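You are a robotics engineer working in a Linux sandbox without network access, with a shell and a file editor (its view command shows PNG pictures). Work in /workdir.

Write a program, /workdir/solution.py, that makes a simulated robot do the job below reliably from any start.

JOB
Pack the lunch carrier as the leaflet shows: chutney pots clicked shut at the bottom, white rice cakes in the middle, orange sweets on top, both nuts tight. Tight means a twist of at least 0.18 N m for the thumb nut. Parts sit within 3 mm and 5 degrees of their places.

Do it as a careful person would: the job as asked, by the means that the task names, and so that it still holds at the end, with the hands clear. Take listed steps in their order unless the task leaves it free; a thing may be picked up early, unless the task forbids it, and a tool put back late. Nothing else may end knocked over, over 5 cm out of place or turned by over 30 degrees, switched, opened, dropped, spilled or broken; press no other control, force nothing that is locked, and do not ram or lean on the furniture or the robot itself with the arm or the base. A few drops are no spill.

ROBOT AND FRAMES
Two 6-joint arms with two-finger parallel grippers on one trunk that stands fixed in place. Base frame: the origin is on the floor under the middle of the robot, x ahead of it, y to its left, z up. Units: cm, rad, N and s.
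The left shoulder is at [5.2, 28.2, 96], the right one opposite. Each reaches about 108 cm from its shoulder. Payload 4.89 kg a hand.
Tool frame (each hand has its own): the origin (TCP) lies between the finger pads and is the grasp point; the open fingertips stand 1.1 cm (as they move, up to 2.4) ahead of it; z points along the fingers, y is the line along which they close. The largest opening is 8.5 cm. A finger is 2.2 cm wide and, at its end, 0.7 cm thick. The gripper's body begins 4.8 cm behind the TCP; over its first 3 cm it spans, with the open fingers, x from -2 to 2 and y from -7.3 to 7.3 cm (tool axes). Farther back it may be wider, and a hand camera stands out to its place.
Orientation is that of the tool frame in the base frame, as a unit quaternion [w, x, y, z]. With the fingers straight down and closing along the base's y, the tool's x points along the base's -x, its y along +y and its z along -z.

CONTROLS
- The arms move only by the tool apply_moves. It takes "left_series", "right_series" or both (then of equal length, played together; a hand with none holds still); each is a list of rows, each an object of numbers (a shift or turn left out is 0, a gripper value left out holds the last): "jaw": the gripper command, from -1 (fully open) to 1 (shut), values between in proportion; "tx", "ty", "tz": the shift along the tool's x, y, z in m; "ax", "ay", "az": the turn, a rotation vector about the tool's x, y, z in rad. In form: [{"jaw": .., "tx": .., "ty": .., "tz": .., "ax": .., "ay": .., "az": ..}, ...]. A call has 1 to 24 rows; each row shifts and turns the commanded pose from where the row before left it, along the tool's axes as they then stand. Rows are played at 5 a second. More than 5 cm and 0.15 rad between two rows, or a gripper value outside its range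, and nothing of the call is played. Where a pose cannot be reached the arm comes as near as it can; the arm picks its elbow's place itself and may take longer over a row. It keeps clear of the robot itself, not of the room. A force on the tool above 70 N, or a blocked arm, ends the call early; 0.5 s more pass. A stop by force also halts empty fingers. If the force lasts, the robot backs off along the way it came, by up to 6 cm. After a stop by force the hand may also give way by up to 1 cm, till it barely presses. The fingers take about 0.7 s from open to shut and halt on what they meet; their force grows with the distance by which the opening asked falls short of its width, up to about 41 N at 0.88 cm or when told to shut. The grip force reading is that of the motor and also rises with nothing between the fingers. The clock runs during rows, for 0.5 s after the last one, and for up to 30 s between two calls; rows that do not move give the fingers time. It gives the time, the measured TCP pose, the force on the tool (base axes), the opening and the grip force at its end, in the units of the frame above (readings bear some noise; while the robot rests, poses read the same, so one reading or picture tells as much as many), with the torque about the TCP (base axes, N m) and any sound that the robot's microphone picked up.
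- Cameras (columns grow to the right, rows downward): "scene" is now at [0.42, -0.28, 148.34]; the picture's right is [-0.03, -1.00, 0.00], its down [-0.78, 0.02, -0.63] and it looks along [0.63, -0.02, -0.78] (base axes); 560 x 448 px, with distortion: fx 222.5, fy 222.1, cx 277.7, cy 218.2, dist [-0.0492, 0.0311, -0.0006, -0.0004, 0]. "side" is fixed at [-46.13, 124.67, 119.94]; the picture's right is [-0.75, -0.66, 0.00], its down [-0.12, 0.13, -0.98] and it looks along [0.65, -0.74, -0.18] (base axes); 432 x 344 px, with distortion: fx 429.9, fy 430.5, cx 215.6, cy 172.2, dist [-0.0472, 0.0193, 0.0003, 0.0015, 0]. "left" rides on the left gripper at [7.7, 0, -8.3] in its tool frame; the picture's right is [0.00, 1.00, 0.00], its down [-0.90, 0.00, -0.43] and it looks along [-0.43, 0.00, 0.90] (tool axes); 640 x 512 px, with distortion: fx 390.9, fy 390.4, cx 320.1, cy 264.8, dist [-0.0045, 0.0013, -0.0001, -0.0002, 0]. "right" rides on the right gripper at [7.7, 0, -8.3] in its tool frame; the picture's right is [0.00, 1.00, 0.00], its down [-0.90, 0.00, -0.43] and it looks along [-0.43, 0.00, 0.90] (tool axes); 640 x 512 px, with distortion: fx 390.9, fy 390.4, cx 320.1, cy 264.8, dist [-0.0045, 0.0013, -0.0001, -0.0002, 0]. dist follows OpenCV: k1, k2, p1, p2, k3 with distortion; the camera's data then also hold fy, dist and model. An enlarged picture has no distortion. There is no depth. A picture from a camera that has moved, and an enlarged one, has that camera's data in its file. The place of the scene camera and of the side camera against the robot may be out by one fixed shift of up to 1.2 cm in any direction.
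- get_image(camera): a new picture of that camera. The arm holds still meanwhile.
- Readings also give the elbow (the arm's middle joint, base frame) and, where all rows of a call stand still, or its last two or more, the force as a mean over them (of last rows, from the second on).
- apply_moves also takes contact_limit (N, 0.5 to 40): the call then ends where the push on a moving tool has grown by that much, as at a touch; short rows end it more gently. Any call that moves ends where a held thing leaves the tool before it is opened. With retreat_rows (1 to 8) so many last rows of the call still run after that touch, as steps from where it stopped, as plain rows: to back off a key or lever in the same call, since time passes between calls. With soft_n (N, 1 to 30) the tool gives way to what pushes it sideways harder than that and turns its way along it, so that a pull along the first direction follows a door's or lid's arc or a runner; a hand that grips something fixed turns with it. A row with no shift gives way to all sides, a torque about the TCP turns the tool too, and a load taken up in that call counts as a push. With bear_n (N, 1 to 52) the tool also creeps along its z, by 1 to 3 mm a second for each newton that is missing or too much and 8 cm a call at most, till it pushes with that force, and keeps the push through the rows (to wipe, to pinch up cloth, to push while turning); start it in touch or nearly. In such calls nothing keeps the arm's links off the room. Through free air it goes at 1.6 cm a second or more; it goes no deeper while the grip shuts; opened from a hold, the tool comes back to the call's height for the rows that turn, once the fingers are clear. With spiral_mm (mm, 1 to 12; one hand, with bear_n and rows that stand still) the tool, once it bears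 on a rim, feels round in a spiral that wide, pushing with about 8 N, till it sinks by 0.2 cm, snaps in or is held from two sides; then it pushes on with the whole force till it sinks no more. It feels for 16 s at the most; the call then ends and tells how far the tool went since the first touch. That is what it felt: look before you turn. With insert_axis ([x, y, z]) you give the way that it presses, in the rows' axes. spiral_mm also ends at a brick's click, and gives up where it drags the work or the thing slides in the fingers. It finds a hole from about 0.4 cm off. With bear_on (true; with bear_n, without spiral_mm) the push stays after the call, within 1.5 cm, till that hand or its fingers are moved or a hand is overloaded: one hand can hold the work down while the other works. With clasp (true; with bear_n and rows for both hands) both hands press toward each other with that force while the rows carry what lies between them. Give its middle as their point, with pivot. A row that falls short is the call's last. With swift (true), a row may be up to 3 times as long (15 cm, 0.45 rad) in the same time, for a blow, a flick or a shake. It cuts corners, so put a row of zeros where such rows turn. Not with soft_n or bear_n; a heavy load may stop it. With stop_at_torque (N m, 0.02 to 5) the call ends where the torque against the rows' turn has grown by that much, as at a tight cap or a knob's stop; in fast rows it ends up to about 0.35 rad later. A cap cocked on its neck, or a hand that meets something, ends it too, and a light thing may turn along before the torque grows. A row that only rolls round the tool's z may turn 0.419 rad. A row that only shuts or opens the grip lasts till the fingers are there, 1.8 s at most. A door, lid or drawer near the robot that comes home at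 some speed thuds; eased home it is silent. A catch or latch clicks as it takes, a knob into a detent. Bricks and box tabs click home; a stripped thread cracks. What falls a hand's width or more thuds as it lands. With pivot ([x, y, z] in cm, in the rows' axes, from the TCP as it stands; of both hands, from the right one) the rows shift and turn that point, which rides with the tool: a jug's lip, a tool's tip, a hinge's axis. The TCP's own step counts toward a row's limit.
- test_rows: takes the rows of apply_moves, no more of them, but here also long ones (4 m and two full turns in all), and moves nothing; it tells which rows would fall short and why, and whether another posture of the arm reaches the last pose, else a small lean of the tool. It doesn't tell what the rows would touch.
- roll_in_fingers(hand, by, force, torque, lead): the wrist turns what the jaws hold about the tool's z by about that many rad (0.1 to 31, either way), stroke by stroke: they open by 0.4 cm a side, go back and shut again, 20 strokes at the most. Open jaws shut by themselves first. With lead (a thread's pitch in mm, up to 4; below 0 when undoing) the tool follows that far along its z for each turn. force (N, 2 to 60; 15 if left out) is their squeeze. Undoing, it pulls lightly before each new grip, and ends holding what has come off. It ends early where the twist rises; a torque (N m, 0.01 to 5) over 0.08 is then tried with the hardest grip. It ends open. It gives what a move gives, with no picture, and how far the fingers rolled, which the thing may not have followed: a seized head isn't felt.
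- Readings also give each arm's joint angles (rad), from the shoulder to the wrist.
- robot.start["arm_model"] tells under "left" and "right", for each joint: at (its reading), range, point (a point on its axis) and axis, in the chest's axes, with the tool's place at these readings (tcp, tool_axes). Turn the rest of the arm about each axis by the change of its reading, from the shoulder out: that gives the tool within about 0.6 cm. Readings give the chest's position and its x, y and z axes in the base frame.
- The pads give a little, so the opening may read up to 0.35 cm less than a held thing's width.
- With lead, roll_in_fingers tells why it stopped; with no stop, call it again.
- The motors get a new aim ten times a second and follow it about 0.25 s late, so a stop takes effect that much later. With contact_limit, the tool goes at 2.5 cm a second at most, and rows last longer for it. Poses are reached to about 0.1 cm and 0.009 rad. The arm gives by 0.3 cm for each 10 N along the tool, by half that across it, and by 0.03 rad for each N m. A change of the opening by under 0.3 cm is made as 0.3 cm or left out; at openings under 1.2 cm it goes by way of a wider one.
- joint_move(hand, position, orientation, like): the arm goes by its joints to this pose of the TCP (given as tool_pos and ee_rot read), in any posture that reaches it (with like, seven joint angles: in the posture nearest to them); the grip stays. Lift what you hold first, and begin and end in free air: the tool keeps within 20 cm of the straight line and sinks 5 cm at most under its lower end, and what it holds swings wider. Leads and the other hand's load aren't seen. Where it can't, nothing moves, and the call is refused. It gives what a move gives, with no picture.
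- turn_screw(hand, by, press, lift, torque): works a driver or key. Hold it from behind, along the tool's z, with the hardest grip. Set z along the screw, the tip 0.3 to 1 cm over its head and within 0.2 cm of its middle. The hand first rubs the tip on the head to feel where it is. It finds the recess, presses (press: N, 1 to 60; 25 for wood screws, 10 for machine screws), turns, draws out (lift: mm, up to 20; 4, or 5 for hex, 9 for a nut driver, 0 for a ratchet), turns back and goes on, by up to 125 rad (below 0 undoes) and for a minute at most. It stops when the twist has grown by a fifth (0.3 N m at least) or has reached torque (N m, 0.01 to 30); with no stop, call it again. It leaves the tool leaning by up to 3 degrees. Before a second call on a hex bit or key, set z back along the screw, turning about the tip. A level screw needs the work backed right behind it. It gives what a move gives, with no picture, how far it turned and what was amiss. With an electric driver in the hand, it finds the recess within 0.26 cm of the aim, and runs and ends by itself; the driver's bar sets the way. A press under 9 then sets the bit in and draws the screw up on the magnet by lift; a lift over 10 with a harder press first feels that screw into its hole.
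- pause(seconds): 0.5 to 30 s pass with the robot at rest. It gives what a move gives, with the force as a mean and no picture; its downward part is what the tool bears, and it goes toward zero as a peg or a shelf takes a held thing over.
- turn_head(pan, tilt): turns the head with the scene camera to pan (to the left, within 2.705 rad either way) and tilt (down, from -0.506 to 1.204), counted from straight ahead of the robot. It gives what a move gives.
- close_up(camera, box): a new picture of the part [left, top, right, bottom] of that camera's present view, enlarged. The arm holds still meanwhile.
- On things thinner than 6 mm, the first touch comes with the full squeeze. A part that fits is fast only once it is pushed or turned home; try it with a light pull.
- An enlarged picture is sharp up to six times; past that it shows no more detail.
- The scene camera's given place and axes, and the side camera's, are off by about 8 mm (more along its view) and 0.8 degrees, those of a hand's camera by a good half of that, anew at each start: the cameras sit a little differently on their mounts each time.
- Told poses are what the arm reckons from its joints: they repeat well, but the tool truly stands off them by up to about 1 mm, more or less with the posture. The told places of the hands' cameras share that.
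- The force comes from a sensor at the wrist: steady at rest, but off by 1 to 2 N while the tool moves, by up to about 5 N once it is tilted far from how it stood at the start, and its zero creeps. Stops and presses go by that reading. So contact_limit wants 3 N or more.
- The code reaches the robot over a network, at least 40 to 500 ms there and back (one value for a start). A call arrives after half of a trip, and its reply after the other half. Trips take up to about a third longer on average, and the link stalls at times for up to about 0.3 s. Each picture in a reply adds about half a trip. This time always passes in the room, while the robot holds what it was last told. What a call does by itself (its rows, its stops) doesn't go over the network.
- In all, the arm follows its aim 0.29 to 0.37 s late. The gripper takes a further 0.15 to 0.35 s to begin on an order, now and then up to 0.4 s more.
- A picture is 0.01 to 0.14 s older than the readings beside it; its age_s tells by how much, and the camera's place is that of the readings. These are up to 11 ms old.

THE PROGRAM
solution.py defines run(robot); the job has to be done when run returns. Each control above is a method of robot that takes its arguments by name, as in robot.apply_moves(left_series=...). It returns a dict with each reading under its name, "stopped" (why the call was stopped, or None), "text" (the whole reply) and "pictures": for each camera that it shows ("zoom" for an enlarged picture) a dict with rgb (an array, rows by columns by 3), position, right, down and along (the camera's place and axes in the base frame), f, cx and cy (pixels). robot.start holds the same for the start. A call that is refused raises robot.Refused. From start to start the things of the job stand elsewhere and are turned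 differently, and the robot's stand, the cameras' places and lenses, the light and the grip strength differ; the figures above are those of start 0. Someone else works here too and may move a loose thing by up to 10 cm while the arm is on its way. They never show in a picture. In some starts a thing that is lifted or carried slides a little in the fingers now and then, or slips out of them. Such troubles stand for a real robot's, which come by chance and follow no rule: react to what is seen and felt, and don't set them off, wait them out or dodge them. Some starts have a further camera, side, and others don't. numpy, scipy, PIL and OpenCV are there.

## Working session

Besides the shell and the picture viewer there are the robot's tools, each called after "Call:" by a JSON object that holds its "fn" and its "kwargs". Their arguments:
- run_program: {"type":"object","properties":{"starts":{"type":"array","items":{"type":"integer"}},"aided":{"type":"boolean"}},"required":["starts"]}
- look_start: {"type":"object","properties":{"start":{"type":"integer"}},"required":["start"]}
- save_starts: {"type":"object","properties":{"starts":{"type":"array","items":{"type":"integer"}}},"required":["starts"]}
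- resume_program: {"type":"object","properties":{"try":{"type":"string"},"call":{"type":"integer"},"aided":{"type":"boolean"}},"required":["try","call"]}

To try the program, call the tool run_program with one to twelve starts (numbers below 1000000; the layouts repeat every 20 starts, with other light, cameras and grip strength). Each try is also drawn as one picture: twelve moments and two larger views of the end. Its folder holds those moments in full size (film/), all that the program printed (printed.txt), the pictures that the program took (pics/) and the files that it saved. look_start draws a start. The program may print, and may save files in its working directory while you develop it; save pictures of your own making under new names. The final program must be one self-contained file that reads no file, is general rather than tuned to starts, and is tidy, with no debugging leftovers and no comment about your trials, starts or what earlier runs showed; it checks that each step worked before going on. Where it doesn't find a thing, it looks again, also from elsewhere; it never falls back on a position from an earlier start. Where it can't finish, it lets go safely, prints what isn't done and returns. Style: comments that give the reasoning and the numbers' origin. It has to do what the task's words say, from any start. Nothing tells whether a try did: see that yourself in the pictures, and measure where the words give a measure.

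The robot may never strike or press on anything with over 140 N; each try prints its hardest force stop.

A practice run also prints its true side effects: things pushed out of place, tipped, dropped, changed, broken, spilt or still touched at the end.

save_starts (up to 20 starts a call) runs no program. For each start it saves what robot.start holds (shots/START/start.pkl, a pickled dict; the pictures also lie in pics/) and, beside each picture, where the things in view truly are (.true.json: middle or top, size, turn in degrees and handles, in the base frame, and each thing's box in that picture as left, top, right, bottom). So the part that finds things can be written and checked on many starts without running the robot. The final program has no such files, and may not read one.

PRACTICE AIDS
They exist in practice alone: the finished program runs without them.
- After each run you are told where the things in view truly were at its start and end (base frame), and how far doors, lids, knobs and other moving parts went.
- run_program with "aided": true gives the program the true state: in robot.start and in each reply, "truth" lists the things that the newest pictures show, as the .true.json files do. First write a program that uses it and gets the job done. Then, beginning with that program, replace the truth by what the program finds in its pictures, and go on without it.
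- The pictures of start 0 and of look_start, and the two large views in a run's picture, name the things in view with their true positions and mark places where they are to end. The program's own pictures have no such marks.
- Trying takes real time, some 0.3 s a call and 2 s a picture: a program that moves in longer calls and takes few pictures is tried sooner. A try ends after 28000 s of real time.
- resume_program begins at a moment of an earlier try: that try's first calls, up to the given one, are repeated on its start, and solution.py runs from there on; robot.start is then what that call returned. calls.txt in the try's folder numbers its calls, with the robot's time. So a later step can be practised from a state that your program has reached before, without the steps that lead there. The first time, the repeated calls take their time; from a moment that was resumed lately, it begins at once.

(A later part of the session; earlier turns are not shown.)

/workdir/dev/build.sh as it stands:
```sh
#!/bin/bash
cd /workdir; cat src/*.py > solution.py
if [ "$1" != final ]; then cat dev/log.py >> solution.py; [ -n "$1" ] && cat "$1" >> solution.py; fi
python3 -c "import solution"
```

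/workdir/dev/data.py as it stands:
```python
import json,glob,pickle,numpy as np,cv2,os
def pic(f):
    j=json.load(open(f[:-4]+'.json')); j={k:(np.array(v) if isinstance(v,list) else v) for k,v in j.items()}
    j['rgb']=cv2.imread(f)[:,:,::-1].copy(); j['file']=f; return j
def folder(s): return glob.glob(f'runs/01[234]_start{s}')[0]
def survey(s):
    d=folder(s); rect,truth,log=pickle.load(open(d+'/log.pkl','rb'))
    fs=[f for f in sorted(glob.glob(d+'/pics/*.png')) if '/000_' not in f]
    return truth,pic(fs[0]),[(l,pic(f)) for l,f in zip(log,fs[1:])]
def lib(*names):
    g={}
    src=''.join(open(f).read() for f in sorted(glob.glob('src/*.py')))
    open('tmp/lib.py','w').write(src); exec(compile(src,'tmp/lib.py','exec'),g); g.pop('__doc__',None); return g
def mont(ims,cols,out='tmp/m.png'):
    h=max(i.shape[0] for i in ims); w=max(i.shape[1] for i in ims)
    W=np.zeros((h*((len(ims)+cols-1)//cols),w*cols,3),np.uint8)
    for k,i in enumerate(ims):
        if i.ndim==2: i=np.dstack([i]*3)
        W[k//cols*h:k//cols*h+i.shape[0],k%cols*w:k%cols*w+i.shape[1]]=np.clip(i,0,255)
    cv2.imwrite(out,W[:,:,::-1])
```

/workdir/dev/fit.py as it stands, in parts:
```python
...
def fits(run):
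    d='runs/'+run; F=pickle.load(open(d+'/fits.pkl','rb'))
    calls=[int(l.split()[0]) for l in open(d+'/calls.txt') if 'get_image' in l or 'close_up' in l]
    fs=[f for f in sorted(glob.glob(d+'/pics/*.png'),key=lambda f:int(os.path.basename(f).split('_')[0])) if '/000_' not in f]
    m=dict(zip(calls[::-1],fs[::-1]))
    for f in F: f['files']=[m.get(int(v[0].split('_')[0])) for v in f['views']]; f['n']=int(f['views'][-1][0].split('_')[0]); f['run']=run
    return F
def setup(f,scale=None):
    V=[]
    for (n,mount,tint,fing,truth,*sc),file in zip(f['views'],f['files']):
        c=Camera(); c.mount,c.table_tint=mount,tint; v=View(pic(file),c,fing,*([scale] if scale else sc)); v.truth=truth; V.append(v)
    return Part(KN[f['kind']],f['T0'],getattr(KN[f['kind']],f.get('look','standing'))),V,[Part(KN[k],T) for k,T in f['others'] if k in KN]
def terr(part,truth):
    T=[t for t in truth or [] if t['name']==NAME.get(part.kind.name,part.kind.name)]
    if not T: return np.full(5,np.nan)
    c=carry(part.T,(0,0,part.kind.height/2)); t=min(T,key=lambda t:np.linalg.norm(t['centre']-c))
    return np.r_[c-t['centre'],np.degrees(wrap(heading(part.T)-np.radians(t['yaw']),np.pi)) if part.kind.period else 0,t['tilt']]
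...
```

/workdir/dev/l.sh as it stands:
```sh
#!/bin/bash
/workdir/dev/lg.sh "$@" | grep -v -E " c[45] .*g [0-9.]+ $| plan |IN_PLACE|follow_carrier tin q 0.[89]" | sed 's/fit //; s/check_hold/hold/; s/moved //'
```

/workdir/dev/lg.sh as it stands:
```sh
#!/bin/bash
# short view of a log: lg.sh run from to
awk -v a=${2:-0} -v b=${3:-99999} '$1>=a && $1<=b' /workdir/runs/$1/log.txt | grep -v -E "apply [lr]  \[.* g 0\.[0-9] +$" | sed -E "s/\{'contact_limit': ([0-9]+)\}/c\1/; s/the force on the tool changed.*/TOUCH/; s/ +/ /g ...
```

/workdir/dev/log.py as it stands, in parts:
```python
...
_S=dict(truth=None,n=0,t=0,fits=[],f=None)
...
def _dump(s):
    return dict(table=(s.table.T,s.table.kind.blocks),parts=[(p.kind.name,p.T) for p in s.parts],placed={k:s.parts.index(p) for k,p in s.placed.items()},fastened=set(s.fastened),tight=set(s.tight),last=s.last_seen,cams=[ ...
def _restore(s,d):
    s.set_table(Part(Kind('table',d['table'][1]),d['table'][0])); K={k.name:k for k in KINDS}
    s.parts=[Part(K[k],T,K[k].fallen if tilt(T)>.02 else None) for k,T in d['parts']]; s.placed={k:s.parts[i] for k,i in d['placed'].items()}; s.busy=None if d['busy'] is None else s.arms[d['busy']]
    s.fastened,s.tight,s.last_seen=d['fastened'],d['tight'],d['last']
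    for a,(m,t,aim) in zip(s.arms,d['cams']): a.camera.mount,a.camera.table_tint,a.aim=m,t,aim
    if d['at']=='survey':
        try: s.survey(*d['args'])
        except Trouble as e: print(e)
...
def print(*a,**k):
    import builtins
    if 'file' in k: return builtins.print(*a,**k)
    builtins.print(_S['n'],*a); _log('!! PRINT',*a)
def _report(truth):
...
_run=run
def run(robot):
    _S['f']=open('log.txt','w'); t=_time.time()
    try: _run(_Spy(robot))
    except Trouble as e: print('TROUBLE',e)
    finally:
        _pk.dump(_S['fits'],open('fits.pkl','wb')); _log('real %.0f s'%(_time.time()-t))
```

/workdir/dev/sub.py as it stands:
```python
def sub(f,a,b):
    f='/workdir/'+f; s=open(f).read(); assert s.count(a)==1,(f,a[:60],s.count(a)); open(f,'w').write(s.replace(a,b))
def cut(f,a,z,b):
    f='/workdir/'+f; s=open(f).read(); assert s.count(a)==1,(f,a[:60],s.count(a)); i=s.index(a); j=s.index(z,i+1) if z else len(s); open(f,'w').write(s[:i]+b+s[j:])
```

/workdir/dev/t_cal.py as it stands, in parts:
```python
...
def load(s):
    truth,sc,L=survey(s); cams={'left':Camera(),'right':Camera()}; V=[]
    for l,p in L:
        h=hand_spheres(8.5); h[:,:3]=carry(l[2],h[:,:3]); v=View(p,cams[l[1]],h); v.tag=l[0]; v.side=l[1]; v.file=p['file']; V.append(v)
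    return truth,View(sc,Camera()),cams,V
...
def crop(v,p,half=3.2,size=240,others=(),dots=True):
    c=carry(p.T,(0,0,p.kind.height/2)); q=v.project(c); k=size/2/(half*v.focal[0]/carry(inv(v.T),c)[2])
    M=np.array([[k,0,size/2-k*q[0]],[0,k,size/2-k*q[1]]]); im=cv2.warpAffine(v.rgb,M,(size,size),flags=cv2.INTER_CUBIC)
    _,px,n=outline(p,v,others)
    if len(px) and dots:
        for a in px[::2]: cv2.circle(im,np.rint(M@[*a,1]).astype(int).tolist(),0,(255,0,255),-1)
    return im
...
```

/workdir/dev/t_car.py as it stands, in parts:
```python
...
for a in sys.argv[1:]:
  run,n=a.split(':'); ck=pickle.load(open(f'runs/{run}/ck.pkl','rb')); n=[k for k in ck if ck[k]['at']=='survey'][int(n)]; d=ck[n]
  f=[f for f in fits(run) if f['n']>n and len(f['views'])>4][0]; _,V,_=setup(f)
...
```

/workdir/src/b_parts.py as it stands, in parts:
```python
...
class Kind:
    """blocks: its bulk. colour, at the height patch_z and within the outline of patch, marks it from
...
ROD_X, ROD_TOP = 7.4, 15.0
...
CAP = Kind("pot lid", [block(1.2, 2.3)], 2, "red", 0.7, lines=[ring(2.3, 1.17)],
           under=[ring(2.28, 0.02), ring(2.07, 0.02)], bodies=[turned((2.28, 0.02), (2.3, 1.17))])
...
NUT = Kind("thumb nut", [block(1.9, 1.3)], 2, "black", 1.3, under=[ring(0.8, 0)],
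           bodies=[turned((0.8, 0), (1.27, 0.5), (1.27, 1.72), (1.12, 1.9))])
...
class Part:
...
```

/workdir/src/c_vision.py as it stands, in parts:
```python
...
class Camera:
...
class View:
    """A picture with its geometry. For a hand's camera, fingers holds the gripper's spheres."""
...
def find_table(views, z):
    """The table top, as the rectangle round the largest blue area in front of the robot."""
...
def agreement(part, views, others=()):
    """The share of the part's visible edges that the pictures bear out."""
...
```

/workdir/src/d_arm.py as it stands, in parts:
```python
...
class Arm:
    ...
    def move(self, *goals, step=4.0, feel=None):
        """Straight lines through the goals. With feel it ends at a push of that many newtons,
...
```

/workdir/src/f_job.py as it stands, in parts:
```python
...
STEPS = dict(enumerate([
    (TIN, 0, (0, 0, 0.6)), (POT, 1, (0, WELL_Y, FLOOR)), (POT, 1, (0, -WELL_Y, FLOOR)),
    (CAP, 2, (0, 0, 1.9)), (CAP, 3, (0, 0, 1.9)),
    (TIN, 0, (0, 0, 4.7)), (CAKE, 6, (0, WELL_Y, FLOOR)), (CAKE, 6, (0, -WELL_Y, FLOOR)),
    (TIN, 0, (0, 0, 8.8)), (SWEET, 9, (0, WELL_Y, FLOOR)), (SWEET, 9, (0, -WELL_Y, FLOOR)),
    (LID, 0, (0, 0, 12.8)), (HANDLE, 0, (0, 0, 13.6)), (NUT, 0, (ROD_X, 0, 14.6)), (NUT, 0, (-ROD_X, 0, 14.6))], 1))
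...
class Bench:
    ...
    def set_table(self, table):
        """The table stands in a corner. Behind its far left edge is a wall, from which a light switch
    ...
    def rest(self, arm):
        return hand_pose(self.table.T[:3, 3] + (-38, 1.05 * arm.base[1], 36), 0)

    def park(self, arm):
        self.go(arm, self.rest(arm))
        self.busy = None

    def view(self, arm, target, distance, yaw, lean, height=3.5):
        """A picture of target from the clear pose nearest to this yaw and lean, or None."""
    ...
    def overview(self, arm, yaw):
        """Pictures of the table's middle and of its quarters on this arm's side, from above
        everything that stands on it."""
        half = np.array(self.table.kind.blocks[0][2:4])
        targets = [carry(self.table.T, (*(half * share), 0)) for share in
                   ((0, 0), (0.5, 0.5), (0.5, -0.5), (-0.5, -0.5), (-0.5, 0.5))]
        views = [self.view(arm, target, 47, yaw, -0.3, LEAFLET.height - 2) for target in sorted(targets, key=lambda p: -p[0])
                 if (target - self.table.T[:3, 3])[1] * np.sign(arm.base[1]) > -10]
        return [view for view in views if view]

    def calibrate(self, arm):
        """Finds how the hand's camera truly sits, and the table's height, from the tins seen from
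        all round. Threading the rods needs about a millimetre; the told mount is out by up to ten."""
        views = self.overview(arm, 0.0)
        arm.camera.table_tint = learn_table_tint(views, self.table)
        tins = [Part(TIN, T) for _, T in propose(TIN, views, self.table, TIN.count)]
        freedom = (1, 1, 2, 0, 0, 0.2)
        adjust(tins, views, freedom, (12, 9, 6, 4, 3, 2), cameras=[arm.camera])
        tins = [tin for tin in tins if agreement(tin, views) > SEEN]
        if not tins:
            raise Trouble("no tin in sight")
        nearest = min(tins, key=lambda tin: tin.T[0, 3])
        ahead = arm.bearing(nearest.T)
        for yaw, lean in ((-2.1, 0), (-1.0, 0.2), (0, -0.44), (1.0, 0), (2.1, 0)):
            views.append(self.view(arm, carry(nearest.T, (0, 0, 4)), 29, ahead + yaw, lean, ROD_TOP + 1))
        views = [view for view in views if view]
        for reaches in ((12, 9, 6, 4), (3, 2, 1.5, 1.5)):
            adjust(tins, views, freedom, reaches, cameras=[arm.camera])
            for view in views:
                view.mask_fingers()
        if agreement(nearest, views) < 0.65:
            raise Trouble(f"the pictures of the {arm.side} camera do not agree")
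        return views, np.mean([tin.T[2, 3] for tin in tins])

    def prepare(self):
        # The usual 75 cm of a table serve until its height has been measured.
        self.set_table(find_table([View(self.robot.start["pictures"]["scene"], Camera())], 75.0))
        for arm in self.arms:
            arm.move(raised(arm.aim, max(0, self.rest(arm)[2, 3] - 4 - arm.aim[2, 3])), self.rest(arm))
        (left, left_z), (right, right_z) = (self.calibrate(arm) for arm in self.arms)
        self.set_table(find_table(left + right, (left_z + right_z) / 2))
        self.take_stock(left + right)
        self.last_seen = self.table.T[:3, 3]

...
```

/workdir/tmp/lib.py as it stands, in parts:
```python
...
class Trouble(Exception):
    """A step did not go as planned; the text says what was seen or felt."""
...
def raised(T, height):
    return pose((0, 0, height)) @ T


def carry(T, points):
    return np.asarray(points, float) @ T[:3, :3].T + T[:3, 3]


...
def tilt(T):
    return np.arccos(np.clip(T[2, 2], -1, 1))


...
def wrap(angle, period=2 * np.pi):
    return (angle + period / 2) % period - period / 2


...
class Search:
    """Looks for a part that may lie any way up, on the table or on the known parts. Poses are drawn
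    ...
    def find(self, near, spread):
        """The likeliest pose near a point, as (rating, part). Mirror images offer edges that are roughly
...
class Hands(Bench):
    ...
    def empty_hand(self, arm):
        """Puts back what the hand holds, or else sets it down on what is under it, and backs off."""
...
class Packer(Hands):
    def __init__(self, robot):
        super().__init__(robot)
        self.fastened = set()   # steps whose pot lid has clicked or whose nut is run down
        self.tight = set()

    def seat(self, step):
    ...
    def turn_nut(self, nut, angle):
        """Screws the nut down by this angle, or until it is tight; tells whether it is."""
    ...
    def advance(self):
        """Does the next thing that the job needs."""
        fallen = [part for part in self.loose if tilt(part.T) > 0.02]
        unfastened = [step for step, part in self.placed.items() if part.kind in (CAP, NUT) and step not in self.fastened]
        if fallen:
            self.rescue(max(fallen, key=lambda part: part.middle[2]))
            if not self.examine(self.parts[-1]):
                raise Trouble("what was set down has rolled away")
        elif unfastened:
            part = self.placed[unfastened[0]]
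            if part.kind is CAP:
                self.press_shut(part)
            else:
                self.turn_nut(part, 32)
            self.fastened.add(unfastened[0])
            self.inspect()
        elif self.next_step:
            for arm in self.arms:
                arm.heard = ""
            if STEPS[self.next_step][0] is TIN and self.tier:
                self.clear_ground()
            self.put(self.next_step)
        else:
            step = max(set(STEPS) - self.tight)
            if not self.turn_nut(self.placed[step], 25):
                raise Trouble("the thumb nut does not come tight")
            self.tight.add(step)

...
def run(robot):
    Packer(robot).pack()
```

```bash
cd /workdir; cat > dev/t_search.py <<'EOF'
import sys; sys.path.insert(0,'dev')
from fit import *
cache={}; ims=[]
for a in sys.argv[1:]:
    w=a.split(':')
    if len(w)==4: run=w.pop(0); cache={run:fits(run)}
    f=[f for f in cache[run] if f['by']=='search' and abs(f['n']-int(w[0]))<(1 if w[2]=='4' else 40) and w[1] in f['kind'] and (len(f['views'])>4)==(w[2]=='8')][0]
    p,V,O=setup(f); d=list(pickle.load(open(f'runs/{run}/ck.pkl','rb')).values())[0]; table=Part(Kind('table',d['table'][1]),d['table'][0]); t=time.time()
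    s,p=Search(p.kind,V,O,table).find(f['T0'][:3,3],f['freedom'])
    print(run[4:],*w,'rating %.2f q %.2f t%d'%(s,agreement(p,V,O),np.degrees(tilt(p.T))),terr(p,[t for v in V for t in v.truth or []])[[0,1,2,4]],'%.0fs'%(time.time()-t),flush=True)
    ims+=[crop(v,p,p.kind.radius*1.3+1,220,O) for v in V[:4]]
if os.environ.get('DRAW'): mont(ims,4)
EOF
export OMP_NUM_THREADS=1; python3 dev/t_search.py 030_start2:150:pot:4 159:pot:4 220:pot:4 313:pot:4 150:pot:8 030_start7:108:pot:4 99:pot:8 218:pot:4 030_start1:109:pot:4 217:pot:4 > tmp/a.txt 2>&1 & python3 dev/t_search.py 030_start6:192:lid:4 426:lid:4 568:lid:4 596:lid:4 623:lid:4 347:pot:4 030_start10:616:lid:4 642:lid:4 670:lid:4 030_start5:195:lid:4 203:lid:4 > tmp/b.txt 2>&1; wait; cat tmp/a.txt tmp/b.txt
```

```text
start2 150 pot 4 rating 0.09 q 0.29 t19 [-0.44  0.32 -0.27  0.  ] 10s
start2 159 pot 4 rating 0.36 q 0.51 t15 [ 0.15 -0.44 -0.37  0.  ] 9s
start2 220 pot 4 rating 1.31 q 0.94 t11 [-0.01 -0.03  0.06 11.  ] 8s
start2 313 pot 4 rating 0.27 q 0.46 t10 [-0.16  0.16 -0.33  0.  ] 9s
start2 150 pot 8 rating 0.67 q 0.83 t6 [ 0.02 -0.06 -0.19  0.  ] 24s
start7 108 pot 4 rating 0.80 q 0.81 t90 [-0.01 -0.05 -0.01 90.  ] 8s
start7 99 pot 8 rating 0.44 q 0.87 t93 [ 0.02 -0.07 -0.04 90.  ] 23s
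start7 218 pot 4 rating 0.06 q 0.31 t48 [-0.06  0.35 -0.1   0.  ] 9s
start1 109 pot 4 rating 1.57 q 0.93 t13 [-0.04  0.03  0.04 13.  ] 8s
start1 217 pot 4 rating 0.08 q 0.36 t75 [-0.15  0.07  0.01  0.  ] 9s
start6 192 lid 4 rating 1.38 q 0.97 t0 [ 0.02 -0.09  0.03  0.  ] 9s
start6 426 lid 4 rating 0.90 q 0.90 t1 [-0.05  0.05 -0.08  0.  ] 9s
start6 568 lid 4 rating 0.76 q 0.87 t0 [-0.01  0.04 -0.08  0.  ] 8s
start6 596 lid 4 rating 0.46 q 0.67 t178 [  0.06  -0.04   0.17 180.  ] 8s
start6 623 lid 4 rating 0.10 q 0.36 t135 [ 0.01  0.15 -0.41  0.  ] 8s
start6 347 pot 4 rating 0.05 q 0.28 t44 [ 0.16 -0.11 -0.12  0.  ] 9s
start10 616 lid 4 rating 0.96 q 0.91 t0 [-0.01  0.05 -0.02  0.  ] 8s
start10 642 lid 4 rating 0.29 q 0.58 t178 [ -0.     0.01   0.06 180.  ] 8s
start10 670 lid 4 rating 0.13 q 0.46 t40 [ 0.21 -0.01 -0.33  0.  ] 8s
start5 195 lid 4 rating 0.63 q 0.75 t1 [-0.02  0.03 -0.03  0.  ] 7s
start5 203 lid 4 rating 0.18 q 0.47 t157 [-6.81  4.65  1.84  0.  ] 9s
```

```bash
cd /workdir; for a in 2:150 2:313 7:218 1:217 6:347; do dev/l.sh 030_start${a%:*} 0 ${a#*:} | grep "inspect frame" | tail -1 | cut -c1-40; done; dev/l.sh 030_start6 565 625 | grep -v -E "hold|confirm" | cut -c1-160;  dev/l.sh 030_start10 250 292 | grep -v -E "hold|confirm" | cut -c1-260
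```

```text
141 inspect frame q 0.06 [0.2 -0.1 0] [0
304 inspect frame q 0.10 [0.13 -0.17 0] 
210 inspect frame q 0.00 [0 0 0] err [-2
209 inspect frame q 0.00 [0 -0.03 0] [0 
339 inspect frame q 0.10 [-0.02 -0.04 0]
568 search pot lid[65.2 4.4 78.1]t173 near [65.28 4.38 77.35] views 4 score 1.14 q 0.61 err [0 0.05 0.09] 10s
568 examined True pot lid[65.2 4.4 78.1]t173
568 RESCUE pot lid
572 reach pot lid q 0.65 c 1.00 [-0.06 0.17 0.28] err [0.14 0.19 -0.17]
577 r [65.07 3.48 78.87] F [-0.3 1.5 3.9] w 4.59 g 17.2 
585 r c3 [52.51 -14.85 76.25] F [0.9 2.0 4.1] Mz 0.22 w 4.59 g 17.7 
587 EXAMINE pot lid
596 search pot lid[52.9 -15.1 76.2]t154 near [50.59 -15.22 76.29] views 4 score 1.07 q 0.58 err [0.07 -0.04 1.01] tilt 180 7s
596 examined True pot lid[52.9 -15.1 76.2]t154
596 RESCUE pot lid
599 reach pot lid q 0.55 c 0.00 [-0.03 0.02 0.05] err [0.06 -0.03 0.95] tilt 180
604 r [54.65 -15.82 76.2] F [1.4 1.6 4.7] Mz 0.31 w 4.55 g 18.8 
611 r c4 [56.58 -19.24 77.16] F [-0.3 1.1 3.2] w 4.52 g 16.7 TOUCH
613 EXAMINE pot lid
623 search pot lid[56.7 -19.4 76.2]t155 near [57.21 -17.89 75.46] views 4 score 0.87 q 0.30 err [0.3 -0.39 -0.78] 8s
623 examined False 
623 !! PRINT what was set down has rolled away; looking again
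624 real 3439 s
251 inspect pot lid q 1.00 c 1.00 [0.01 0.01 0] err [0.02 0.09 0.15]
251 inspect frame q 0.84 [-0.01 -0.01 0] [0 0 -0.1] err [0.07 0.03 0.05] yaw 0.4
251 placed 0 1 2 3 4 5
251 SET_ASIDE handle
254 reach handle q 0.91 [0.04 -0.02 0] [0 0 -0.2] err [0.02 0.01 0.1] yaw -0.4
259 l [80.23 10.18 79.83] F [-0.3 0.4 0.0] w 1.35 g 37.2 
262 l [55.49 -10.62 89.54] F [-0.3 0.5 0.1] w 0.0 g 29.4 thud the held thing left the tool; the commanded pose i
262 !! TROUBLE in set_aside the handle has slipped out
262 !! PRINT the handle has slipped out; looking again
262 EMPTY_HAND
264 SURVEY
282 TAKE_STOCK
282 found 18 frame[45.5 5.7 74] leaflet[86 11.1 74] tray[79 -22.7 74] tin[45.6 5.8 74] tin[55.7 16.9 74] carrier lid[95 -12.4 74] handle[59.2 -7.6 74] sweet[80.6 -31.5 74.4] sweet[86.9 -26.5
284 inspect pot lid q 0.55 c 0.00 [0 -0.03 0] err [-21.15 6.37 0.15]
284 inspect pot lid q 0.58 c 0.00 [0.02 0 0] err [-25.35 1.96 0.15]
284 follow_carrier tin q 0.74 [0.11 0.04 0] [0 0 0.1] err [0.05 -0.06 0.65] yaw -0.0
284 inspect frame q 0.11 [0.12 -0.11 0] [0 0 -0.9] err [-25.36 2.02 0.05] yaw 4.9
284 placed 0 1
284 EXAMINE handle
292 search handle[59.3 -7.6 74] near [59.24 -7.62 76.7] views 4 score 0.69 q 0.94 err [-0.03 0.07 0.09] yaw 0.2 36s
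292 examined True handle[59.3 -7.6 74]
292 search chutney pot[83.9 13.8 75.2]t55 near [55.45 -10.64 86.41] views 8 score 0.12 q 0.54 err [11.17 9.08 -0.32] 81s
292 EXAMINE chutney pot
```

```bash
cd /workdir; cat > /tmp/e.py <<'EOF'
import sys; sys.path.insert(0,'/workdir/dev')
from sub import *
B,V,S,A,P,J,K=['src/'+n+'.py' for n in 'b_parts c_vision c_vsearch d_arm e_plan f_job g_pack'.split()]
sub(J,'''    def calibrate(self, arm):''','''    def calibrate(self, arm, yaw):''')
sub(J,'''        views = self.overview(arm, 0.0)
''','''        arm.camera = Camera()
        views = self.overview(arm, yaw)
''')
sub(J,'''        for yaw, lean in ((-2.1, 0), (-1.0, 0.2), (0, -0.44), (1.0, 0), (2.1, 0)):
            views.append(self.view(arm, carry(nearest.T, (0, 0, 4)), 29, ahead + yaw, lean, ROD_TOP + 1))''','''        for turn, lean in ((-2.1, 0), (-1.0, 0.2), (0, -0.44), (1.0, 0), (2.1, 0)):
            views.append(self.view(arm, carry(nearest.T, (0, 0, 4)), 29, ahead + turn, lean, ROD_TOP + 1))''')
sub(J,'''        return [view for view in views if view]

    def calibrate''','''        if not any(views):
            raise Trouble(f"the {arm.side} hand does not get over the table")
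        return [view for view in views if view]

    def calibrate''')
cut(J,"    def prepare(self):","        self.set_table(find_table(left + right",'''    def prepare(self, yaw):
        """Finds the table and all that is on it; another yaw gives other points of view."""
        self.robot.turn_head(pan=yaw / 3, tilt=0.9)
        # The usual 75 cm of a table serve until its height has been measured.
        self.set_table(find_table([View(self.robot.get_image(camera="scene")["pictures"]["scene"], Camera())], 75.0))
        self.parts, self.busy = [], None
        for arm in self.arms:
            arm.move(raised(arm.aim, max(0, self.rest(arm)[2, 3] - 4 - arm.aim[2, 3])), self.rest(arm))
        (left, left_z), (right, right_z) = (self.calibrate(arm, yaw) for arm in self.arms)
''')
sub(K,'''        self.tight = set()
''','''        # Tightening one nut eases the other, so the first is tried again at the end.
        self.to_tighten = [15, 14, 15]
''')
cut(K,"            step = max(set(STEPS) - self.tight)","def run(robot)",'''            if not self.turn_nut(self.placed[self.to_tighten[0]], 25):
                raise Trouble("the thumb nut does not come tight")
            del self.to_tighten[0]

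    def undone(self):
        return ([f"placing a {kind.name} (step {step})" for step, (kind, _, _) in STEPS.items() if step not in self.placed]
                + [f"fastening a {kind.name} (step {step})" for step, (kind, _, _) in STEPS.items()
                   if kind in (CAP, NUT) and step not in self.fastened]
                + [f"tightening a thumb nut (step {step})" for step in self.to_tighten])

    def pack(self):
        """After any trouble the hand is emptied and the table looked over, each time from other sides."""
        disturbed, fewest, tries = False, len(self.undone()), 0
        while self.undone() and tries < 10:
            try:
                if disturbed and self.busy:
                    self.empty_hand(self.busy)
                if disturbed or not self.placed:
                    (self.survey if self.placed else self.prepare)(0.8 * wrap(tries, 3))
                disturbed = False
                self.advance()
            except (Trouble, self.robot.Refused) as trouble:
                print(f"Trouble: {trouble}.")
                disturbed = True
            left = len(self.undone())
            fewest, tries = min(fewest, left), 0 if left < fewest else tries + 1

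    def stand_back(self):
        arm = self.busy
        try:
            if arm and arm.held:
                self.empty_hand(arm)
            if arm:
                self.park(arm)
        except (Trouble, self.robot.Refused) as trouble:
            print(f"The {arm.side} hand could not be drawn back: {trouble}.")


''')
sub(K,"    Packer(robot).pack()\n",'''    packer = Packer(robot)
    packer.pack()
    packer.stand_back()
    print(f"Not done: {', '.join(packer.undone())}." if packer.undone() else "The carrier is packed.")
''')
L='dev/log.py'
sub(L,"tight=set(s.tight)","tight=list(s.to_tighten)")
sub(L,"s.fastened,s.tight,s.last_seen","s.fastened,s.to_tighten,s.last_seen")
sub(L,"builtins.print(_S['n'],*a);","builtins.print(_S['n'],*[x[:400 if a[0]=='END' else 70].replace('Trouble: the ','') for x in a]);")
EOF
python3 /tmp/e.py; dev/build.sh; python3 dev/fake.py 0 17
```

```text
0 [4, 4]|tin R0 0.2|pot R0 1.4|pot R0 1.2|lid R0 2.5|lid R0 2.8|*hand L0 1.0|tin L0 0.2|cake R0 2.0|cake R0 2.0|tin L0 0.2|swee R0 2.0|swee R0 2.1|lid R10 1.5|hand L0 0.1|nut R0 0.8|nut L0 0.8 rows 2307 4s
17 [3, 3]|tin L0 0.2|pot R0 1.4|pot R0 1.3|lid R0 2.4|lid R20 3.8|*hand L0 0.4|tin L0 0.2|cake R0 2.0|cake R0 2.0|tin L0 0.2|swee R0 1.5|swee R10 3.2|lid R20 2.5|hand L0 0.1|nut L10 1.8|nut L20 2.1 rows 2349 4s
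```

Call:
{"fn": "run_program", "kwargs": {"starts": [1,2,3,4,6,7,10,11], "aided": true}}

```text
start 1: the program ran to its end; ended at 2017 s after 835 calls; force stops 0; side effects: none; picture: runs/031_start1/film.png
truly, at the start (base frame, cm): carrier frame middle [71.9, -3.5, 81.5], turned -41.0 degrees; lunch tin middle [60.6, -15.0, 76.2], turned -41.0 degrees; lunch tin middle [44.8, 0.5, 76.2], turned -52.0 degrees; lunch tin middle [58.7, 11.0, 76.2], turned -52.0 degrees; carrier lid middle [95.3, -20.3, 75.2], turned -39.0 degrees; carrier handle middle [79.2, 3.6, 76.6], turned -52.0 degrees; chutney pot middle [71.4, -25.2, 75.7], turned 106.0 degrees; rice cake middle [75.9, -33.6, 75.6], turned 130.0 degrees; sweet ball middle [84.0, -37.0, 76.0], turned -160.0 degrees; chutney pot middle [79.0, -21.3, 75.7], turned -166.0 degrees; rice cake middle [82.0, -28.5, 75.6], turned 130.0 degrees; sweet ball middle [93.6, -37.7, 75.6], turned 79.0 degrees; pot lid middle [82.1, -13.1, 74.6], turned 151.0 degrees; thumb nut middle [67.7, 20.3, 74.9], turned -21.0 degrees; pot lid middle [89.3, -7.4, 74.6], turned 137.0 degrees; thumb nut middle [70.3, 14.1, 74.9], turned 79.0 degrees
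truly, at the end (base frame, cm): carrier frame middle [71.0, -3.1, 81.5], turned -52.0 degrees; lunch tin middle [71.0, -3.2, 76.8], turned -52.0 degrees; lunch tin middle [71.0, -3.0, 80.9], turned -52.0 degrees; lunch tin middle [71.0, -3.1, 85.0], turned -52.0 degrees; carrier lid middle [71.0, -3.0, 88.0], turned -52.0 degrees; carrier handle middle [55.0, -5.5, 75.1], turned -119.0 degrees; chutney pot middle [68.3, -4.7, 76.3], turned 169.0 degrees; rice cake middle [73.1, -1.3, 80.3], turned 158.0 degrees; sweet ball middle [73.3, -1.3, 84.8], turned -113.0 degrees; chutney pot middle [73.4, -1.3, 76.3], turned -167.0 degrees; rice cake middle [68.5, -4.9, 80.3], turned 116.0 degrees; thumb nut middle [49.2, -3.2, 74.9], turned -56.0 degrees; thumb nut middle [70.3, 14.1, 74.9], turned 79.0 degrees; light switch rocker middle [69.6, 48.4, 119.3], turned to 7.0 degrees (shut -7.0, open 7.0)
truly, parts that move: light switch rocker turns from -7 (shut) to 7 (open) degrees: 7 at the start, 7 to 7 on the way, 7 at the end
76 chutney pot is not where it was.
118 chutney pot has slipped out.
433 sweet has slipped out.
593 thumb nut is not in its place.
614 carrier is not in sight.
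644 Trouble: no way to take hold of the thumb nut.
664 carrier is not in sight.
685 carrier is not in sight.
755 carrier is not where it was.
785 carrier is not in sight.
805 carrier is not in sight.
825 carrier is not in sight.
834 END sweet 0.40 lid 0.06 lid 0.42 tin 0.10 tin 0.10 tin 0.00 lid 0.10 handle 22.16/t91 pot 0.42 cake 0.27 sweet 0.09 pot 0.08 cake 0.14 nut 23.02 nut 18.48
835 Not done: placing a thumb nut (step 14), placing a thumb nut (step 15)

start 2: the program ran to its end; ended at 1429 s after 744 calls; force stops 0; side effects: none; picture: runs/031_start2/film.png
truly, at the start (base frame, cm): carrier frame middle [69.1, 6.7, 81.5], turned -43.0 degrees; lunch tin middle [55.4, -3.5, 76.2], turned 46.0 degrees; lunch tin middle [40.2, 9.8, 76.2], turned -14.0 degrees; lunch tin middle [57.5, 22.5, 76.2], turned -49.0 degrees; carrier lid middle [92.4, -8.2, 75.2], turned -47.0 degrees; carrier handle middle [76.4, 14.1, 76.6], turned -44.0 degrees; chutney pot middle [66.5, -17.6, 75.7], turned 21.0 degrees; rice cake middle [73.9, -22.8, 75.6], turned -38.0 degrees; sweet ball middle [82.9, -24.8, 76.0], turned -148.0 degrees; chutney pot middle [73.3, -12.9, 75.7], turned 140.0 degrees; rice cake middle [79.4, -18.0, 75.6], turned 140.0 degrees; sweet ball middle [62.5, -23.5, 75.6], turned -16.0 degrees; pot lid middle [79.4, -2.5, 74.6], turned 136.0 degrees; thumb nut middle [73.7, 40.3, 74.9], turned 163.0 degrees; pot lid middle [84.1, 3.4, 74.6], turned 137.0 degrees; thumb nut middle [72.3, 31.3, 74.9], turned 163.0 degrees
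truly, at the end (base frame, cm): carrier frame middle [69.1, 6.5, 81.5], turned -44.0 degrees; lunch tin middle [69.2, 6.6, 76.8], turned -45.0 degrees; lunch tin middle [69.3, 6.5, 80.9], turned -44.0 degrees; lunch tin middle [69.1, 6.5, 85.0], turned -45.0 degrees; carrier lid middle [69.0, 6.4, 88.0], turned -44.0 degrees; carrier handle middle [69.0, 6.5, 90.2], turned -44.0 degrees; chutney pot middle [67.2, 4.6, 76.3], turned 16.0 degrees; rice cake middle [71.4, 8.7, 80.3], turned -13.0 degrees; sweet ball middle [71.2, 8.6, 84.8], turned -104.0 degrees; chutney pot middle [71.4, 8.7, 76.3], turned -175.0 degrees; rice cake middle [67.2, 4.4, 80.3], turned 105.0 degrees; sweet ball middle [67.1, 4.4, 84.8], turned -21.0 degrees; pot lid middle [67.2, 4.6, 77.4], turned -170.0 degrees; thumb nut middle [92.9, -21.2, 75.3], turned -33.0 degrees; pot lid middle [71.4, 8.7, 77.4], turned 102.0 degrees; thumb nut middle [45.7, 7.5, 74.9], turned -32.0 degrees
479 thumb nut is not in its place.
498 carrier is not in sight.
558 thumb nut is not in its place.
629 Trouble: out of reach.
654 carrier is not in sight.
674 carrier is not in sight.
694 carrier is not in sight.
714 carrier is not in sight.
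734 carrier is not in sight.
743 END tin 0.14 tin 0.20 tin 0.00 lid 0.14 handle 0.11 pot 0.32 cake 0.22 sweet 0.08 pot 0.23 cake 0.19 sweet 0.11 lid 0.32 nut 32.20/t90 lid 0.22 nut 23.27
744 Not done: placing a thumb nut (step 14), placing a thumb nut (step 15)

start 3: the program ran to its end; ended at 1389 s after 558 calls; force stops 0; side effects: none; picture: runs/031_start3/film.png
truly, at the start (base frame, cm): carrier frame middle [66.8, -4.6, 81.5], turned -46.0 degrees; lunch tin middle [53.9, -14.4, 76.2], turned -56.0 degrees; lunch tin middle [38.8, -0.3, 76.2], turned -49.0 degrees; lunch tin middle [49.4, 10.9, 76.2], turned -47.0 degrees; carrier lid middle [90.4, -20.1, 75.2], turned -53.0 degrees; carrier handle middle [71.6, 7.0, 76.6], turned -46.0 degrees; chutney pot middle [64.3, -29.0, 75.7], turned 138.0 degrees; rice cake middle [70.2, -34.3, 75.6], turned 138.0 degrees; sweet ball middle [75.2, -38.6, 76.0], turned -55.0 degrees; chutney pot middle [68.8, -21.2, 75.7], turned 89.0 degrees; rice cake middle [75.5, -28.4, 75.6], turned 138.0 degrees; sweet ball middle [83.8, -33.0, 76.0], turned 82.0 degrees; pot lid middle [77.6, -13.3, 74.6], turned 129.0 degrees; thumb nut middle [65.9, 25.3, 74.9], turned 146.0 degrees; pot lid middle [83.4, -6.6, 74.6], turned 138.0 degrees; thumb nut middle [54.8, 21.7, 74.9], turned 12.0 degrees
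truly, at the end (base frame, cm): carrier frame middle [66.8, -4.6, 81.5], turned -46.0 degrees; lunch tin middle [66.9, -4.5, 76.8], turned -46.0 degrees; lunch tin middle [66.8, -4.6, 80.9], turned -46.0 degrees; lunch tin middle [66.8, -4.6, 85.0], turned -46.0 degrees; carrier lid middle [66.8, -4.5, 88.0], turned -46.0 degrees; carrier handle middle [66.9, -4.5, 90.2], turned -46.0 degrees; chutney pot middle [69.1, -2.3, 76.3], turned -168.0 degrees; rice cake middle [64.7, -6.6, 80.3], turned 173.0 degrees; sweet ball middle [68.7, -2.7, 84.8], turned -2.0 degrees; chutney pot middle [64.7, -6.4, 76.3], turned 82.0 degrees; rice cake middle [68.8, -2.5, 80.3], turned 173.0 degrees; pot lid middle [64.7, -6.4, 77.4], turned 163.0 degrees; thumb nut middle [61.7, 0.8, 88.9], turned -62.0 degrees; pot lid middle [69.1, -2.3, 77.4], turned 142.0 degrees; thumb nut middle [72.0, -9.9, 88.9], turned -28.0 degrees; light switch rocker middle [62.5, 48.4, 119.3], turned to 7.0 degrees (shut -7.0, open 7.0)
truly, parts that move: light switch rocker turns from -7 (shut) to 7 (open) degrees: 7 at the start, 7 to 7 on the way, 7 at the end
557 END sweet 0.15 tin 0.14 tin 0.00 tin 0.00 lid 0.10 handle 0.15 pot 0.26 cake 0.10 sweet 0.32 pot 0.29 cake 0.16 lid 0.29 nut 0.10 lid 0.26 nut 0.08
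558 The carrier is packed.

start 4: the program ran to its end; ended at 1689 s after 804 calls; force stops 0; side effects: none; picture: runs/031_start4/film.png
truly, at the start (base frame, cm): carrier frame middle [65.1, 2.8, 81.5], turned -45.0 degrees; lunch tin middle [53.8, -9.0, 76.2], turned -44.0 degrees; lunch tin middle [40.1, 3.5, 76.2], turned -45.0 degrees; lunch tin middle [52.6, 17.3, 76.2], turned -43.0 degrees; carrier lid middle [90.5, -14.5, 75.2], turned -43.0 degrees; carrier handle middle [74.4, 11.5, 76.6], turned -42.0 degrees; chutney pot middle [65.6, -20.5, 75.7], turned -127.0 degrees; rice cake middle [69.5, -25.6, 75.6], turned 131.0 degrees; sweet ball middle [74.7, -31.5, 76.0], turned 131.0 degrees; chutney pot middle [70.4, -14.4, 75.7], turned 131.0 degrees; rice cake middle [76.6, -21.8, 75.6], turned 127.0 degrees; sweet ball middle [80.8, -26.3, 76.0], turned 131.0 degrees; pot lid middle [76.5, -4.7, 74.6], turned -26.0 degrees; thumb nut middle [55.7, 32.0, 74.9], turned -56.0 degrees; pot lid middle [81.9, 0.2, 74.6], turned 128.0 degrees; thumb nut middle [63.4, 30.1, 74.9], turned 44.0 degrees
truly, at the end (base frame, cm): carrier frame middle [65.1, 2.8, 81.5], turned -45.0 degrees; lunch tin middle [65.1, 2.9, 76.8], turned -45.0 degrees; lunch tin middle [65.0, 2.8, 80.9], turned -45.0 degrees; lunch tin middle [65.0, 2.8, 85.0], turned -46.0 degrees; carrier lid middle [65.0, 2.9, 88.0], turned -45.0 degrees; carrier handle middle [65.0, 2.8, 90.2], turned -46.0 degrees; chutney pot middle [67.2, 5.2, 76.3], turned -2.0 degrees; rice cake middle [67.1, 4.9, 80.3], turned 175.0 degrees; sweet ball middle [62.9, 0.7, 84.8], turned -164.0 degrees; chutney pot middle [63.0, 0.8, 76.3], turned -174.0 degrees; rice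 cake middle [62.8, 0.7, 80.3], turned -179.0 degrees; sweet ball middle [67.1, 4.9, 84.8], turned -175.0 degrees; pot lid middle [63.0, 0.8, 77.4], turned -1.0 degrees; thumb nut middle [42.4, 4.0, 75.3], turned -50.0 degrees; pot lid middle [67.2, 5.2, 77.4], turned 103.0 degrees; thumb nut middle [63.4, 30.1, 74.9], turned 44.0 degrees
253 tin is not where it was.
543 thumb nut is not in its place.
562 carrier is not in sight.
713 Trouble: out of reach.
734 carrier is not in sight.
773 Trouble: out of reach.
794 carrier is not in sight.
803 END tin 0.10 tin 0.10 tin 0.10 lid 0.14 handle 0.11 pot 0.28 cake 0.12 sweet 0.10 pot 0.13 cake 0.18 sweet 0.13 lid 0.12 nut 22.53/t90 lid 0.28 nut 26.40
804 Not done: placing a thumb nut (step 14), placing a thumb nut (step 15)

start 6: the program ran to its end; ended at 1332 s after 569 calls; force stops 0; side effects: none; picture: runs/031_start6/film.png
truly, at the start (base frame, cm): carrier frame middle [63.8, -4.0, 81.5], turned -50.0 degrees; lunch tin middle [54.5, -17.8, 76.2], turned -50.0 degrees; lunch tin middle [36.8, -0.2, 76.2], turned -28.0 degrees; lunch tin middle [49.4, 10.4, 76.2], turned -46.0 degrees; carrier lid middle [89.6, -19.5, 75.2], turned -51.0 degrees; carrier handle middle [73.0, 4.1, 76.6], turned -43.0 degrees; chutney pot middle [67.0, -29.2, 75.7], turned 109.0 degrees; rice cake middle [72.0, -34.1, 75.6], turned 135.0 degrees; sweet ball middle [76.5, -39.3, 76.0], turned -2.0 degrees; chutney pot middle [72.2, -22.8, 75.7], turned 135.0 degrees; rice cake middle [77.7, -28.4, 75.6], turned 135.0 degrees; sweet ball middle [83.3, -34.1, 76.0], turned 135.0 degrees; pot lid middle [75.4, -13.1, 74.6], turned 137.0 degrees; thumb nut middle [52.1, 21.7, 74.9], turned 177.0 degrees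; pot lid middle [81.2, -7.0, 74.6], turned 36.0 degrees; thumb nut middle [58.9, 19.9, 74.9], turned -156.0 degrees
truly, at the end (base frame, cm): carrier frame middle [63.7, -3.9, 81.5], turned -50.0 degrees; lunch tin middle [63.7, -4.0, 76.8], turned -50.0 degrees; lunch tin middle [63.6, -3.9, 80.9], turned -50.0 degrees; lunch tin middle [63.7, -3.9, 85.0], turned -50.0 degrees; carrier lid middle [63.7, -3.9, 88.0], turned -50.0 degrees; carrier handle middle [63.8, -3.8, 90.2], turned -50.0 degrees; chutney pot middle [66.0, -2.0, 76.3], turned 149.0 degrees; rice cake middle [61.3, -5.8, 80.3], turned 174.0 degrees; sweet ball middle [66.0, -2.0, 84.8], turned 28.0 degrees; chutney pot middle [61.4, -5.8, 76.3], turned -176.0 degrees; rice cake middle [65.9, -2.0, 80.3], turned 174.0 degrees; sweet ball middle [61.3, -5.8, 84.8], turned -176.0 degrees; thumb nut middle [59.0, 1.8, 88.9], turned 86.0 degrees; thumb nut middle [68.4, -9.6, 88.9], turned 163.0 degrees; light switch rocker middle [62.5, 48.4, 119.3], turned to 7.0 degrees (shut -7.0, open 7.0)
truly, parts that move: light switch rocker turns from -7 (shut) to 7 (open) degrees: 7 at the start, 7 to 7 on the way, 7 at the end
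568 END lid 0.03 lid 0.03 tin 0.10 tin 0.10 tin 0.00 lid 0.00 handle 0.15 pot 0.06 cake 0.11 sweet 0.06 pot 0.06 cake 0.10 sweet 0.12 nut 0.08 nut 0.08
569 The carrier is packed.

start 7: the program ran to its end; ended at 1571 s after 690 calls; force stops 0; side effects: none; picture: runs/031_start7/film.png
truly, at the start (base frame, cm): carrier frame middle [71.1, -3.8, 81.5], turned -45.0 degrees; lunch tin middle [60.1, -17.1, 76.2], turned -134.0 degrees; lunch tin middle [41.5, -1.6, 76.2], turned 116.0 degrees; lunch tin middle [54.9, 9.0, 76.2], turned -47.0 degrees; carrier lid middle [97.0, -20.5, 75.2], turned -46.0 degrees; carrier handle middle [77.7, 3.5, 76.6], turned -45.0 degrees; chutney pot middle [72.6, -28.8, 75.7], turned 135.0 degrees; rice cake middle [78.2, -34.4, 75.6], turned 135.0 degrees; sweet ball middle [90.9, -35.8, 76.0], turned 8.0 degrees; chutney pot middle [80.3, -21.9, 75.7], turned 153.0 degrees; rice cake middle [83.9, -28.8, 75.6], turned 135.0 degrees; sweet ball middle [72.3, -38.4, 75.6], turned 106.0 degrees; pot lid middle [82.9, -14.3, 74.6], turned 128.0 degrees; thumb nut middle [75.2, 20.8, 74.9], turned 112.0 degrees; pot lid middle [89.1, -8.0, 74.6], turned 147.0 degrees; thumb nut middle [63.0, 17.6, 74.9], turned 109.0 degrees
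truly, at the end (base frame, cm): carrier frame middle [71.1, -3.8, 81.5], turned -45.0 degrees; lunch tin middle [71.1, -3.7, 76.8], turned 135.0 degrees; lunch tin middle [71.1, -3.8, 80.9], turned 135.0 degrees; lunch tin middle [71.2, -3.8, 85.0], turned -45.0 degrees; carrier lid middle [71.2, -3.8, 88.0], turned -45.0 degrees; carrier handle middle [71.2, -3.8, 90.2], turned -45.0 degrees; chutney pot middle [73.2, -1.5, 76.3], turned -169.0 degrees; rice cake middle [69.0, -5.9, 80.3], turned 173.0 degrees; sweet ball middle [69.1, -5.9, 84.8], turned 102.0 degrees; chutney pot middle [69.0, -5.8, 76.3], turned 144.0 degrees; rice cake middle [73.3, -1.7, 80.3], turned 170.0 degrees; sweet ball middle [73.3, -1.7, 84.8], turned 111.0 degrees; pot lid middle [73.2, -1.5, 77.4], turned 150.0 degrees; thumb nut middle [65.9, 1.4, 88.9], turned 75.0 degrees; pot lid middle [69.0, -5.8, 77.4], turned 148.0 degrees; thumb nut middle [76.3, -9.0, 88.9], turned -6.0 degrees
104 chutney pot has slipped out.
689 END tin 0.10 tin 0.00 tin 0.10 lid 0.10 handle 0.11 pot 0.19 cake 0.03 sweet 0.13 pot 0.13 cake 0.08 sweet 0.10 lid 0.18 nut 0.07 lid 0.12 nut 0.07
690 The carrier is packed.

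start 10: the program ran to its end; ended at 1672 s after 846 calls; force stops 0; side effects: none; picture: runs/031_start10/film.png
truly, at the start (base frame, cm): carrier frame middle [71.0, 3.5, 81.5], turned -50.0 degrees; lunch tin middle [59.1, -8.3, 76.2], turned 43.0 degrees; lunch tin middle [45.6, 5.8, 76.2], turned -44.0 degrees; lunch tin middle [55.7, 16.9, 76.2], turned -40.0 degrees; carrier lid middle [95.1, -12.4, 75.2], turned -46.0 degrees; carrier handle middle [80.2, 10.2, 76.6], turned -39.0 degrees; chutney pot middle [71.0, -18.8, 75.7], turned 127.0 degrees; rice cake middle [75.8, -25.1, 75.6], turned 127.0 degrees; sweet ball middle [80.6, -31.4, 76.0], turned 127.0 degrees; chutney pot middle [77.4, -14.0, 75.7], turned 127.0 degrees; rice cake middle [82.2, -20.3, 75.6], turned 127.0 degrees; sweet ball middle [87.0, -26.6, 76.0], turned 127.0 degrees; pot lid middle [83.7, -5.0, 74.6], turned 142.0 degrees; thumb nut middle [68.8, 37.0, 74.9], turned -110.0 degrees; pot lid middle [89.0, 0.7, 74.6], turned 151.0 degrees; thumb nut middle [67.9, 21.2, 74.9], turned 29.0 degrees
truly, at the end (base frame, cm): carrier frame middle [71.0, 3.5, 81.5], turned -50.0 degrees; lunch tin middle [71.0, 3.6, 76.8], turned -50.0 degrees; lunch tin middle [71.0, 3.5, 80.9], turned -50.0 degrees; lunch tin middle [71.0, 3.4, 85.0], turned -50.0 degrees; carrier lid middle [71.0, 3.6, 88.0], turned -50.0 degrees; carrier handle middle [71.0, 3.6, 90.2], turned -49.0 degrees; sweet ball middle [68.7, 1.4, 84.8], turned -173.0 degrees; chutney pot middle [68.8, 1.7, 76.3], turned -173.0 degrees; sweet ball middle [73.2, 5.4, 84.8], turned -173.0 degrees; pot lid middle [73.4, 5.5, 77.4], turned 163.0 degrees; thumb nut middle [74.3, -0.8, 89.3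], turned -153.0 degrees; pot lid middle [68.8, 1.7, 77.4], turned -150.0 degrees; thumb nut middle [67.9, 21.2, 74.9], turned 29.0 degrees; light switch rocker middle [69.6, 55.5, 119.3], turned to 7.0 degrees (shut -7.0, open 7.0)
truly, parts that move: light switch rocker turns from -7 (shut) to 7 (open) degrees: 7 at the start, 7 to 7 on the way, 7 at the end
469 carrier lid has slipped out.
491 carrier is not in sight.
511 carrier is not in sight.
531 carrier is not in sight.
552 carrier is not in sight.
574 carrier is not where it was.
654 thumb nut is not in its place.
674 carrier is not in sight.
694 carrier is not in sight.
714 carrier is not in sight.
735 carrier is not in sight.
755 carrier is not in sight.
775 carrier is not in sight.
796 carrier is not in sight.
816 carrier is not in sight.
836 carrier is not in sight.
845 END pot 0.13 cake 0.10 cake 0.10 tin 0.10 tin 0.00 tin 0.10 lid 0.10 handle 0.11 sweet 0.18 pot 0.17 sweet 0.11 lid 0.12 nut 2.03/t90 lid 0.16 nut 18.57
846 Not done: placing a thumb nut (step 14), placing a thumb nut (step 15)

start 11: the program ran to its end; ended at 1775 s after 816 calls; force stops 0; side effects: none; picture: runs/031_start11/film.png
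truly, at the start (base frame, cm): carrier frame middle [76.4, 0.5, 81.5], turned -49.0 degrees; lunch tin middle [65.1, -11.8, 76.2], turned 129.0 degrees; lunch tin middle [47.6, 2.4, 76.2], turned -67.0 degrees; lunch tin middle [61.8, 14.4, 76.2], turned -49.0 degrees; carrier lid middle [106.3, -11.2, 75.2], turned -41.0 degrees; carrier handle middle [79.3, 13.7, 76.6], turned -47.0 degrees; chutney pot middle [76.4, -23.9, 75.7], turned 136.0 degrees; rice cake middle [82.2, -29.3, 75.6], turned 136.0 degrees; sweet ball middle [87.9, -34.8, 76.0], turned 136.0 degrees; chutney pot middle [83.4, -15.9, 75.7], turned -54.0 degrees; rice cake middle [88.4, -24.8, 75.6], turned -58.0 degrees; sweet ball middle [96.0, -27.9, 76.0], turned -31.0 degrees; pot lid middle [86.6, -8.3, 74.6], turned 139.0 degrees; thumb nut middle [63.7, 28.2, 74.9], turned 99.0 degrees; pot lid middle [94.2, -4.1, 74.6], turned 21.0 degrees; thumb nut middle [68.1, 22.7, 74.9], turned 124.0 degrees
truly, at the end (base frame, cm): carrier frame middle [76.4, 0.5, 81.5], turned -49.0 degrees; lunch tin middle [76.4, 0.6, 76.8], turned 131.0 degrees; lunch tin middle [76.5, 0.6, 85.0], turned -49.0 degrees; lunch tin middle [76.4, 0.6, 80.9], turned -49.0 degrees; carrier lid middle [52.4, 3.7, 75.2], turned -63.0 degrees; carrier handle middle [79.3, 13.7, 76.6], turned -47.0 degrees; chutney pot middle [78.7, 2.7, 76.3], turned -173.0 degrees; rice cake middle [74.2, -1.4, 80.3], turned 168.0 degrees; sweet ball middle [78.7, 2.6, 84.8], turned -172.0 degrees; chutney pot middle [74.2, -1.2, 76.3], turned 28.0 degrees; rice cake middle [78.7, 2.6, 80.3], turned -36.0 degrees; sweet ball middle [74.4, -1.5, 84.8], turned 61.0 degrees; thumb nut middle [63.7, 28.2, 74.9], turned 99.0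 degrees; thumb nut middle [68.1, 22.7, 74.9], turned 124.0 degrees; light switch rocker middle [73.2, 51.9, 119.3], turned to 7.0 degrees (shut -7.0, open 7.0)
truly, parts that move: light switch rocker turns from -7 (shut) to 7 (open) degrees: 7 at the start, 7 to 7 on the way, 7 at the end
435 carrier is not where it was.
478 carrier is not where it was.
519 carrier is not where it was.
561 carrier is not where it was.
604 carrier is not where it was.
646 carrier is not where it was.
687 carrier is not where it was.
727 carrier lid has slipped out.
759 Trouble: no way to take hold of the carrier lid.
816 Not done: placing a carrier lid (step 12), placing a handle (step 13),
```

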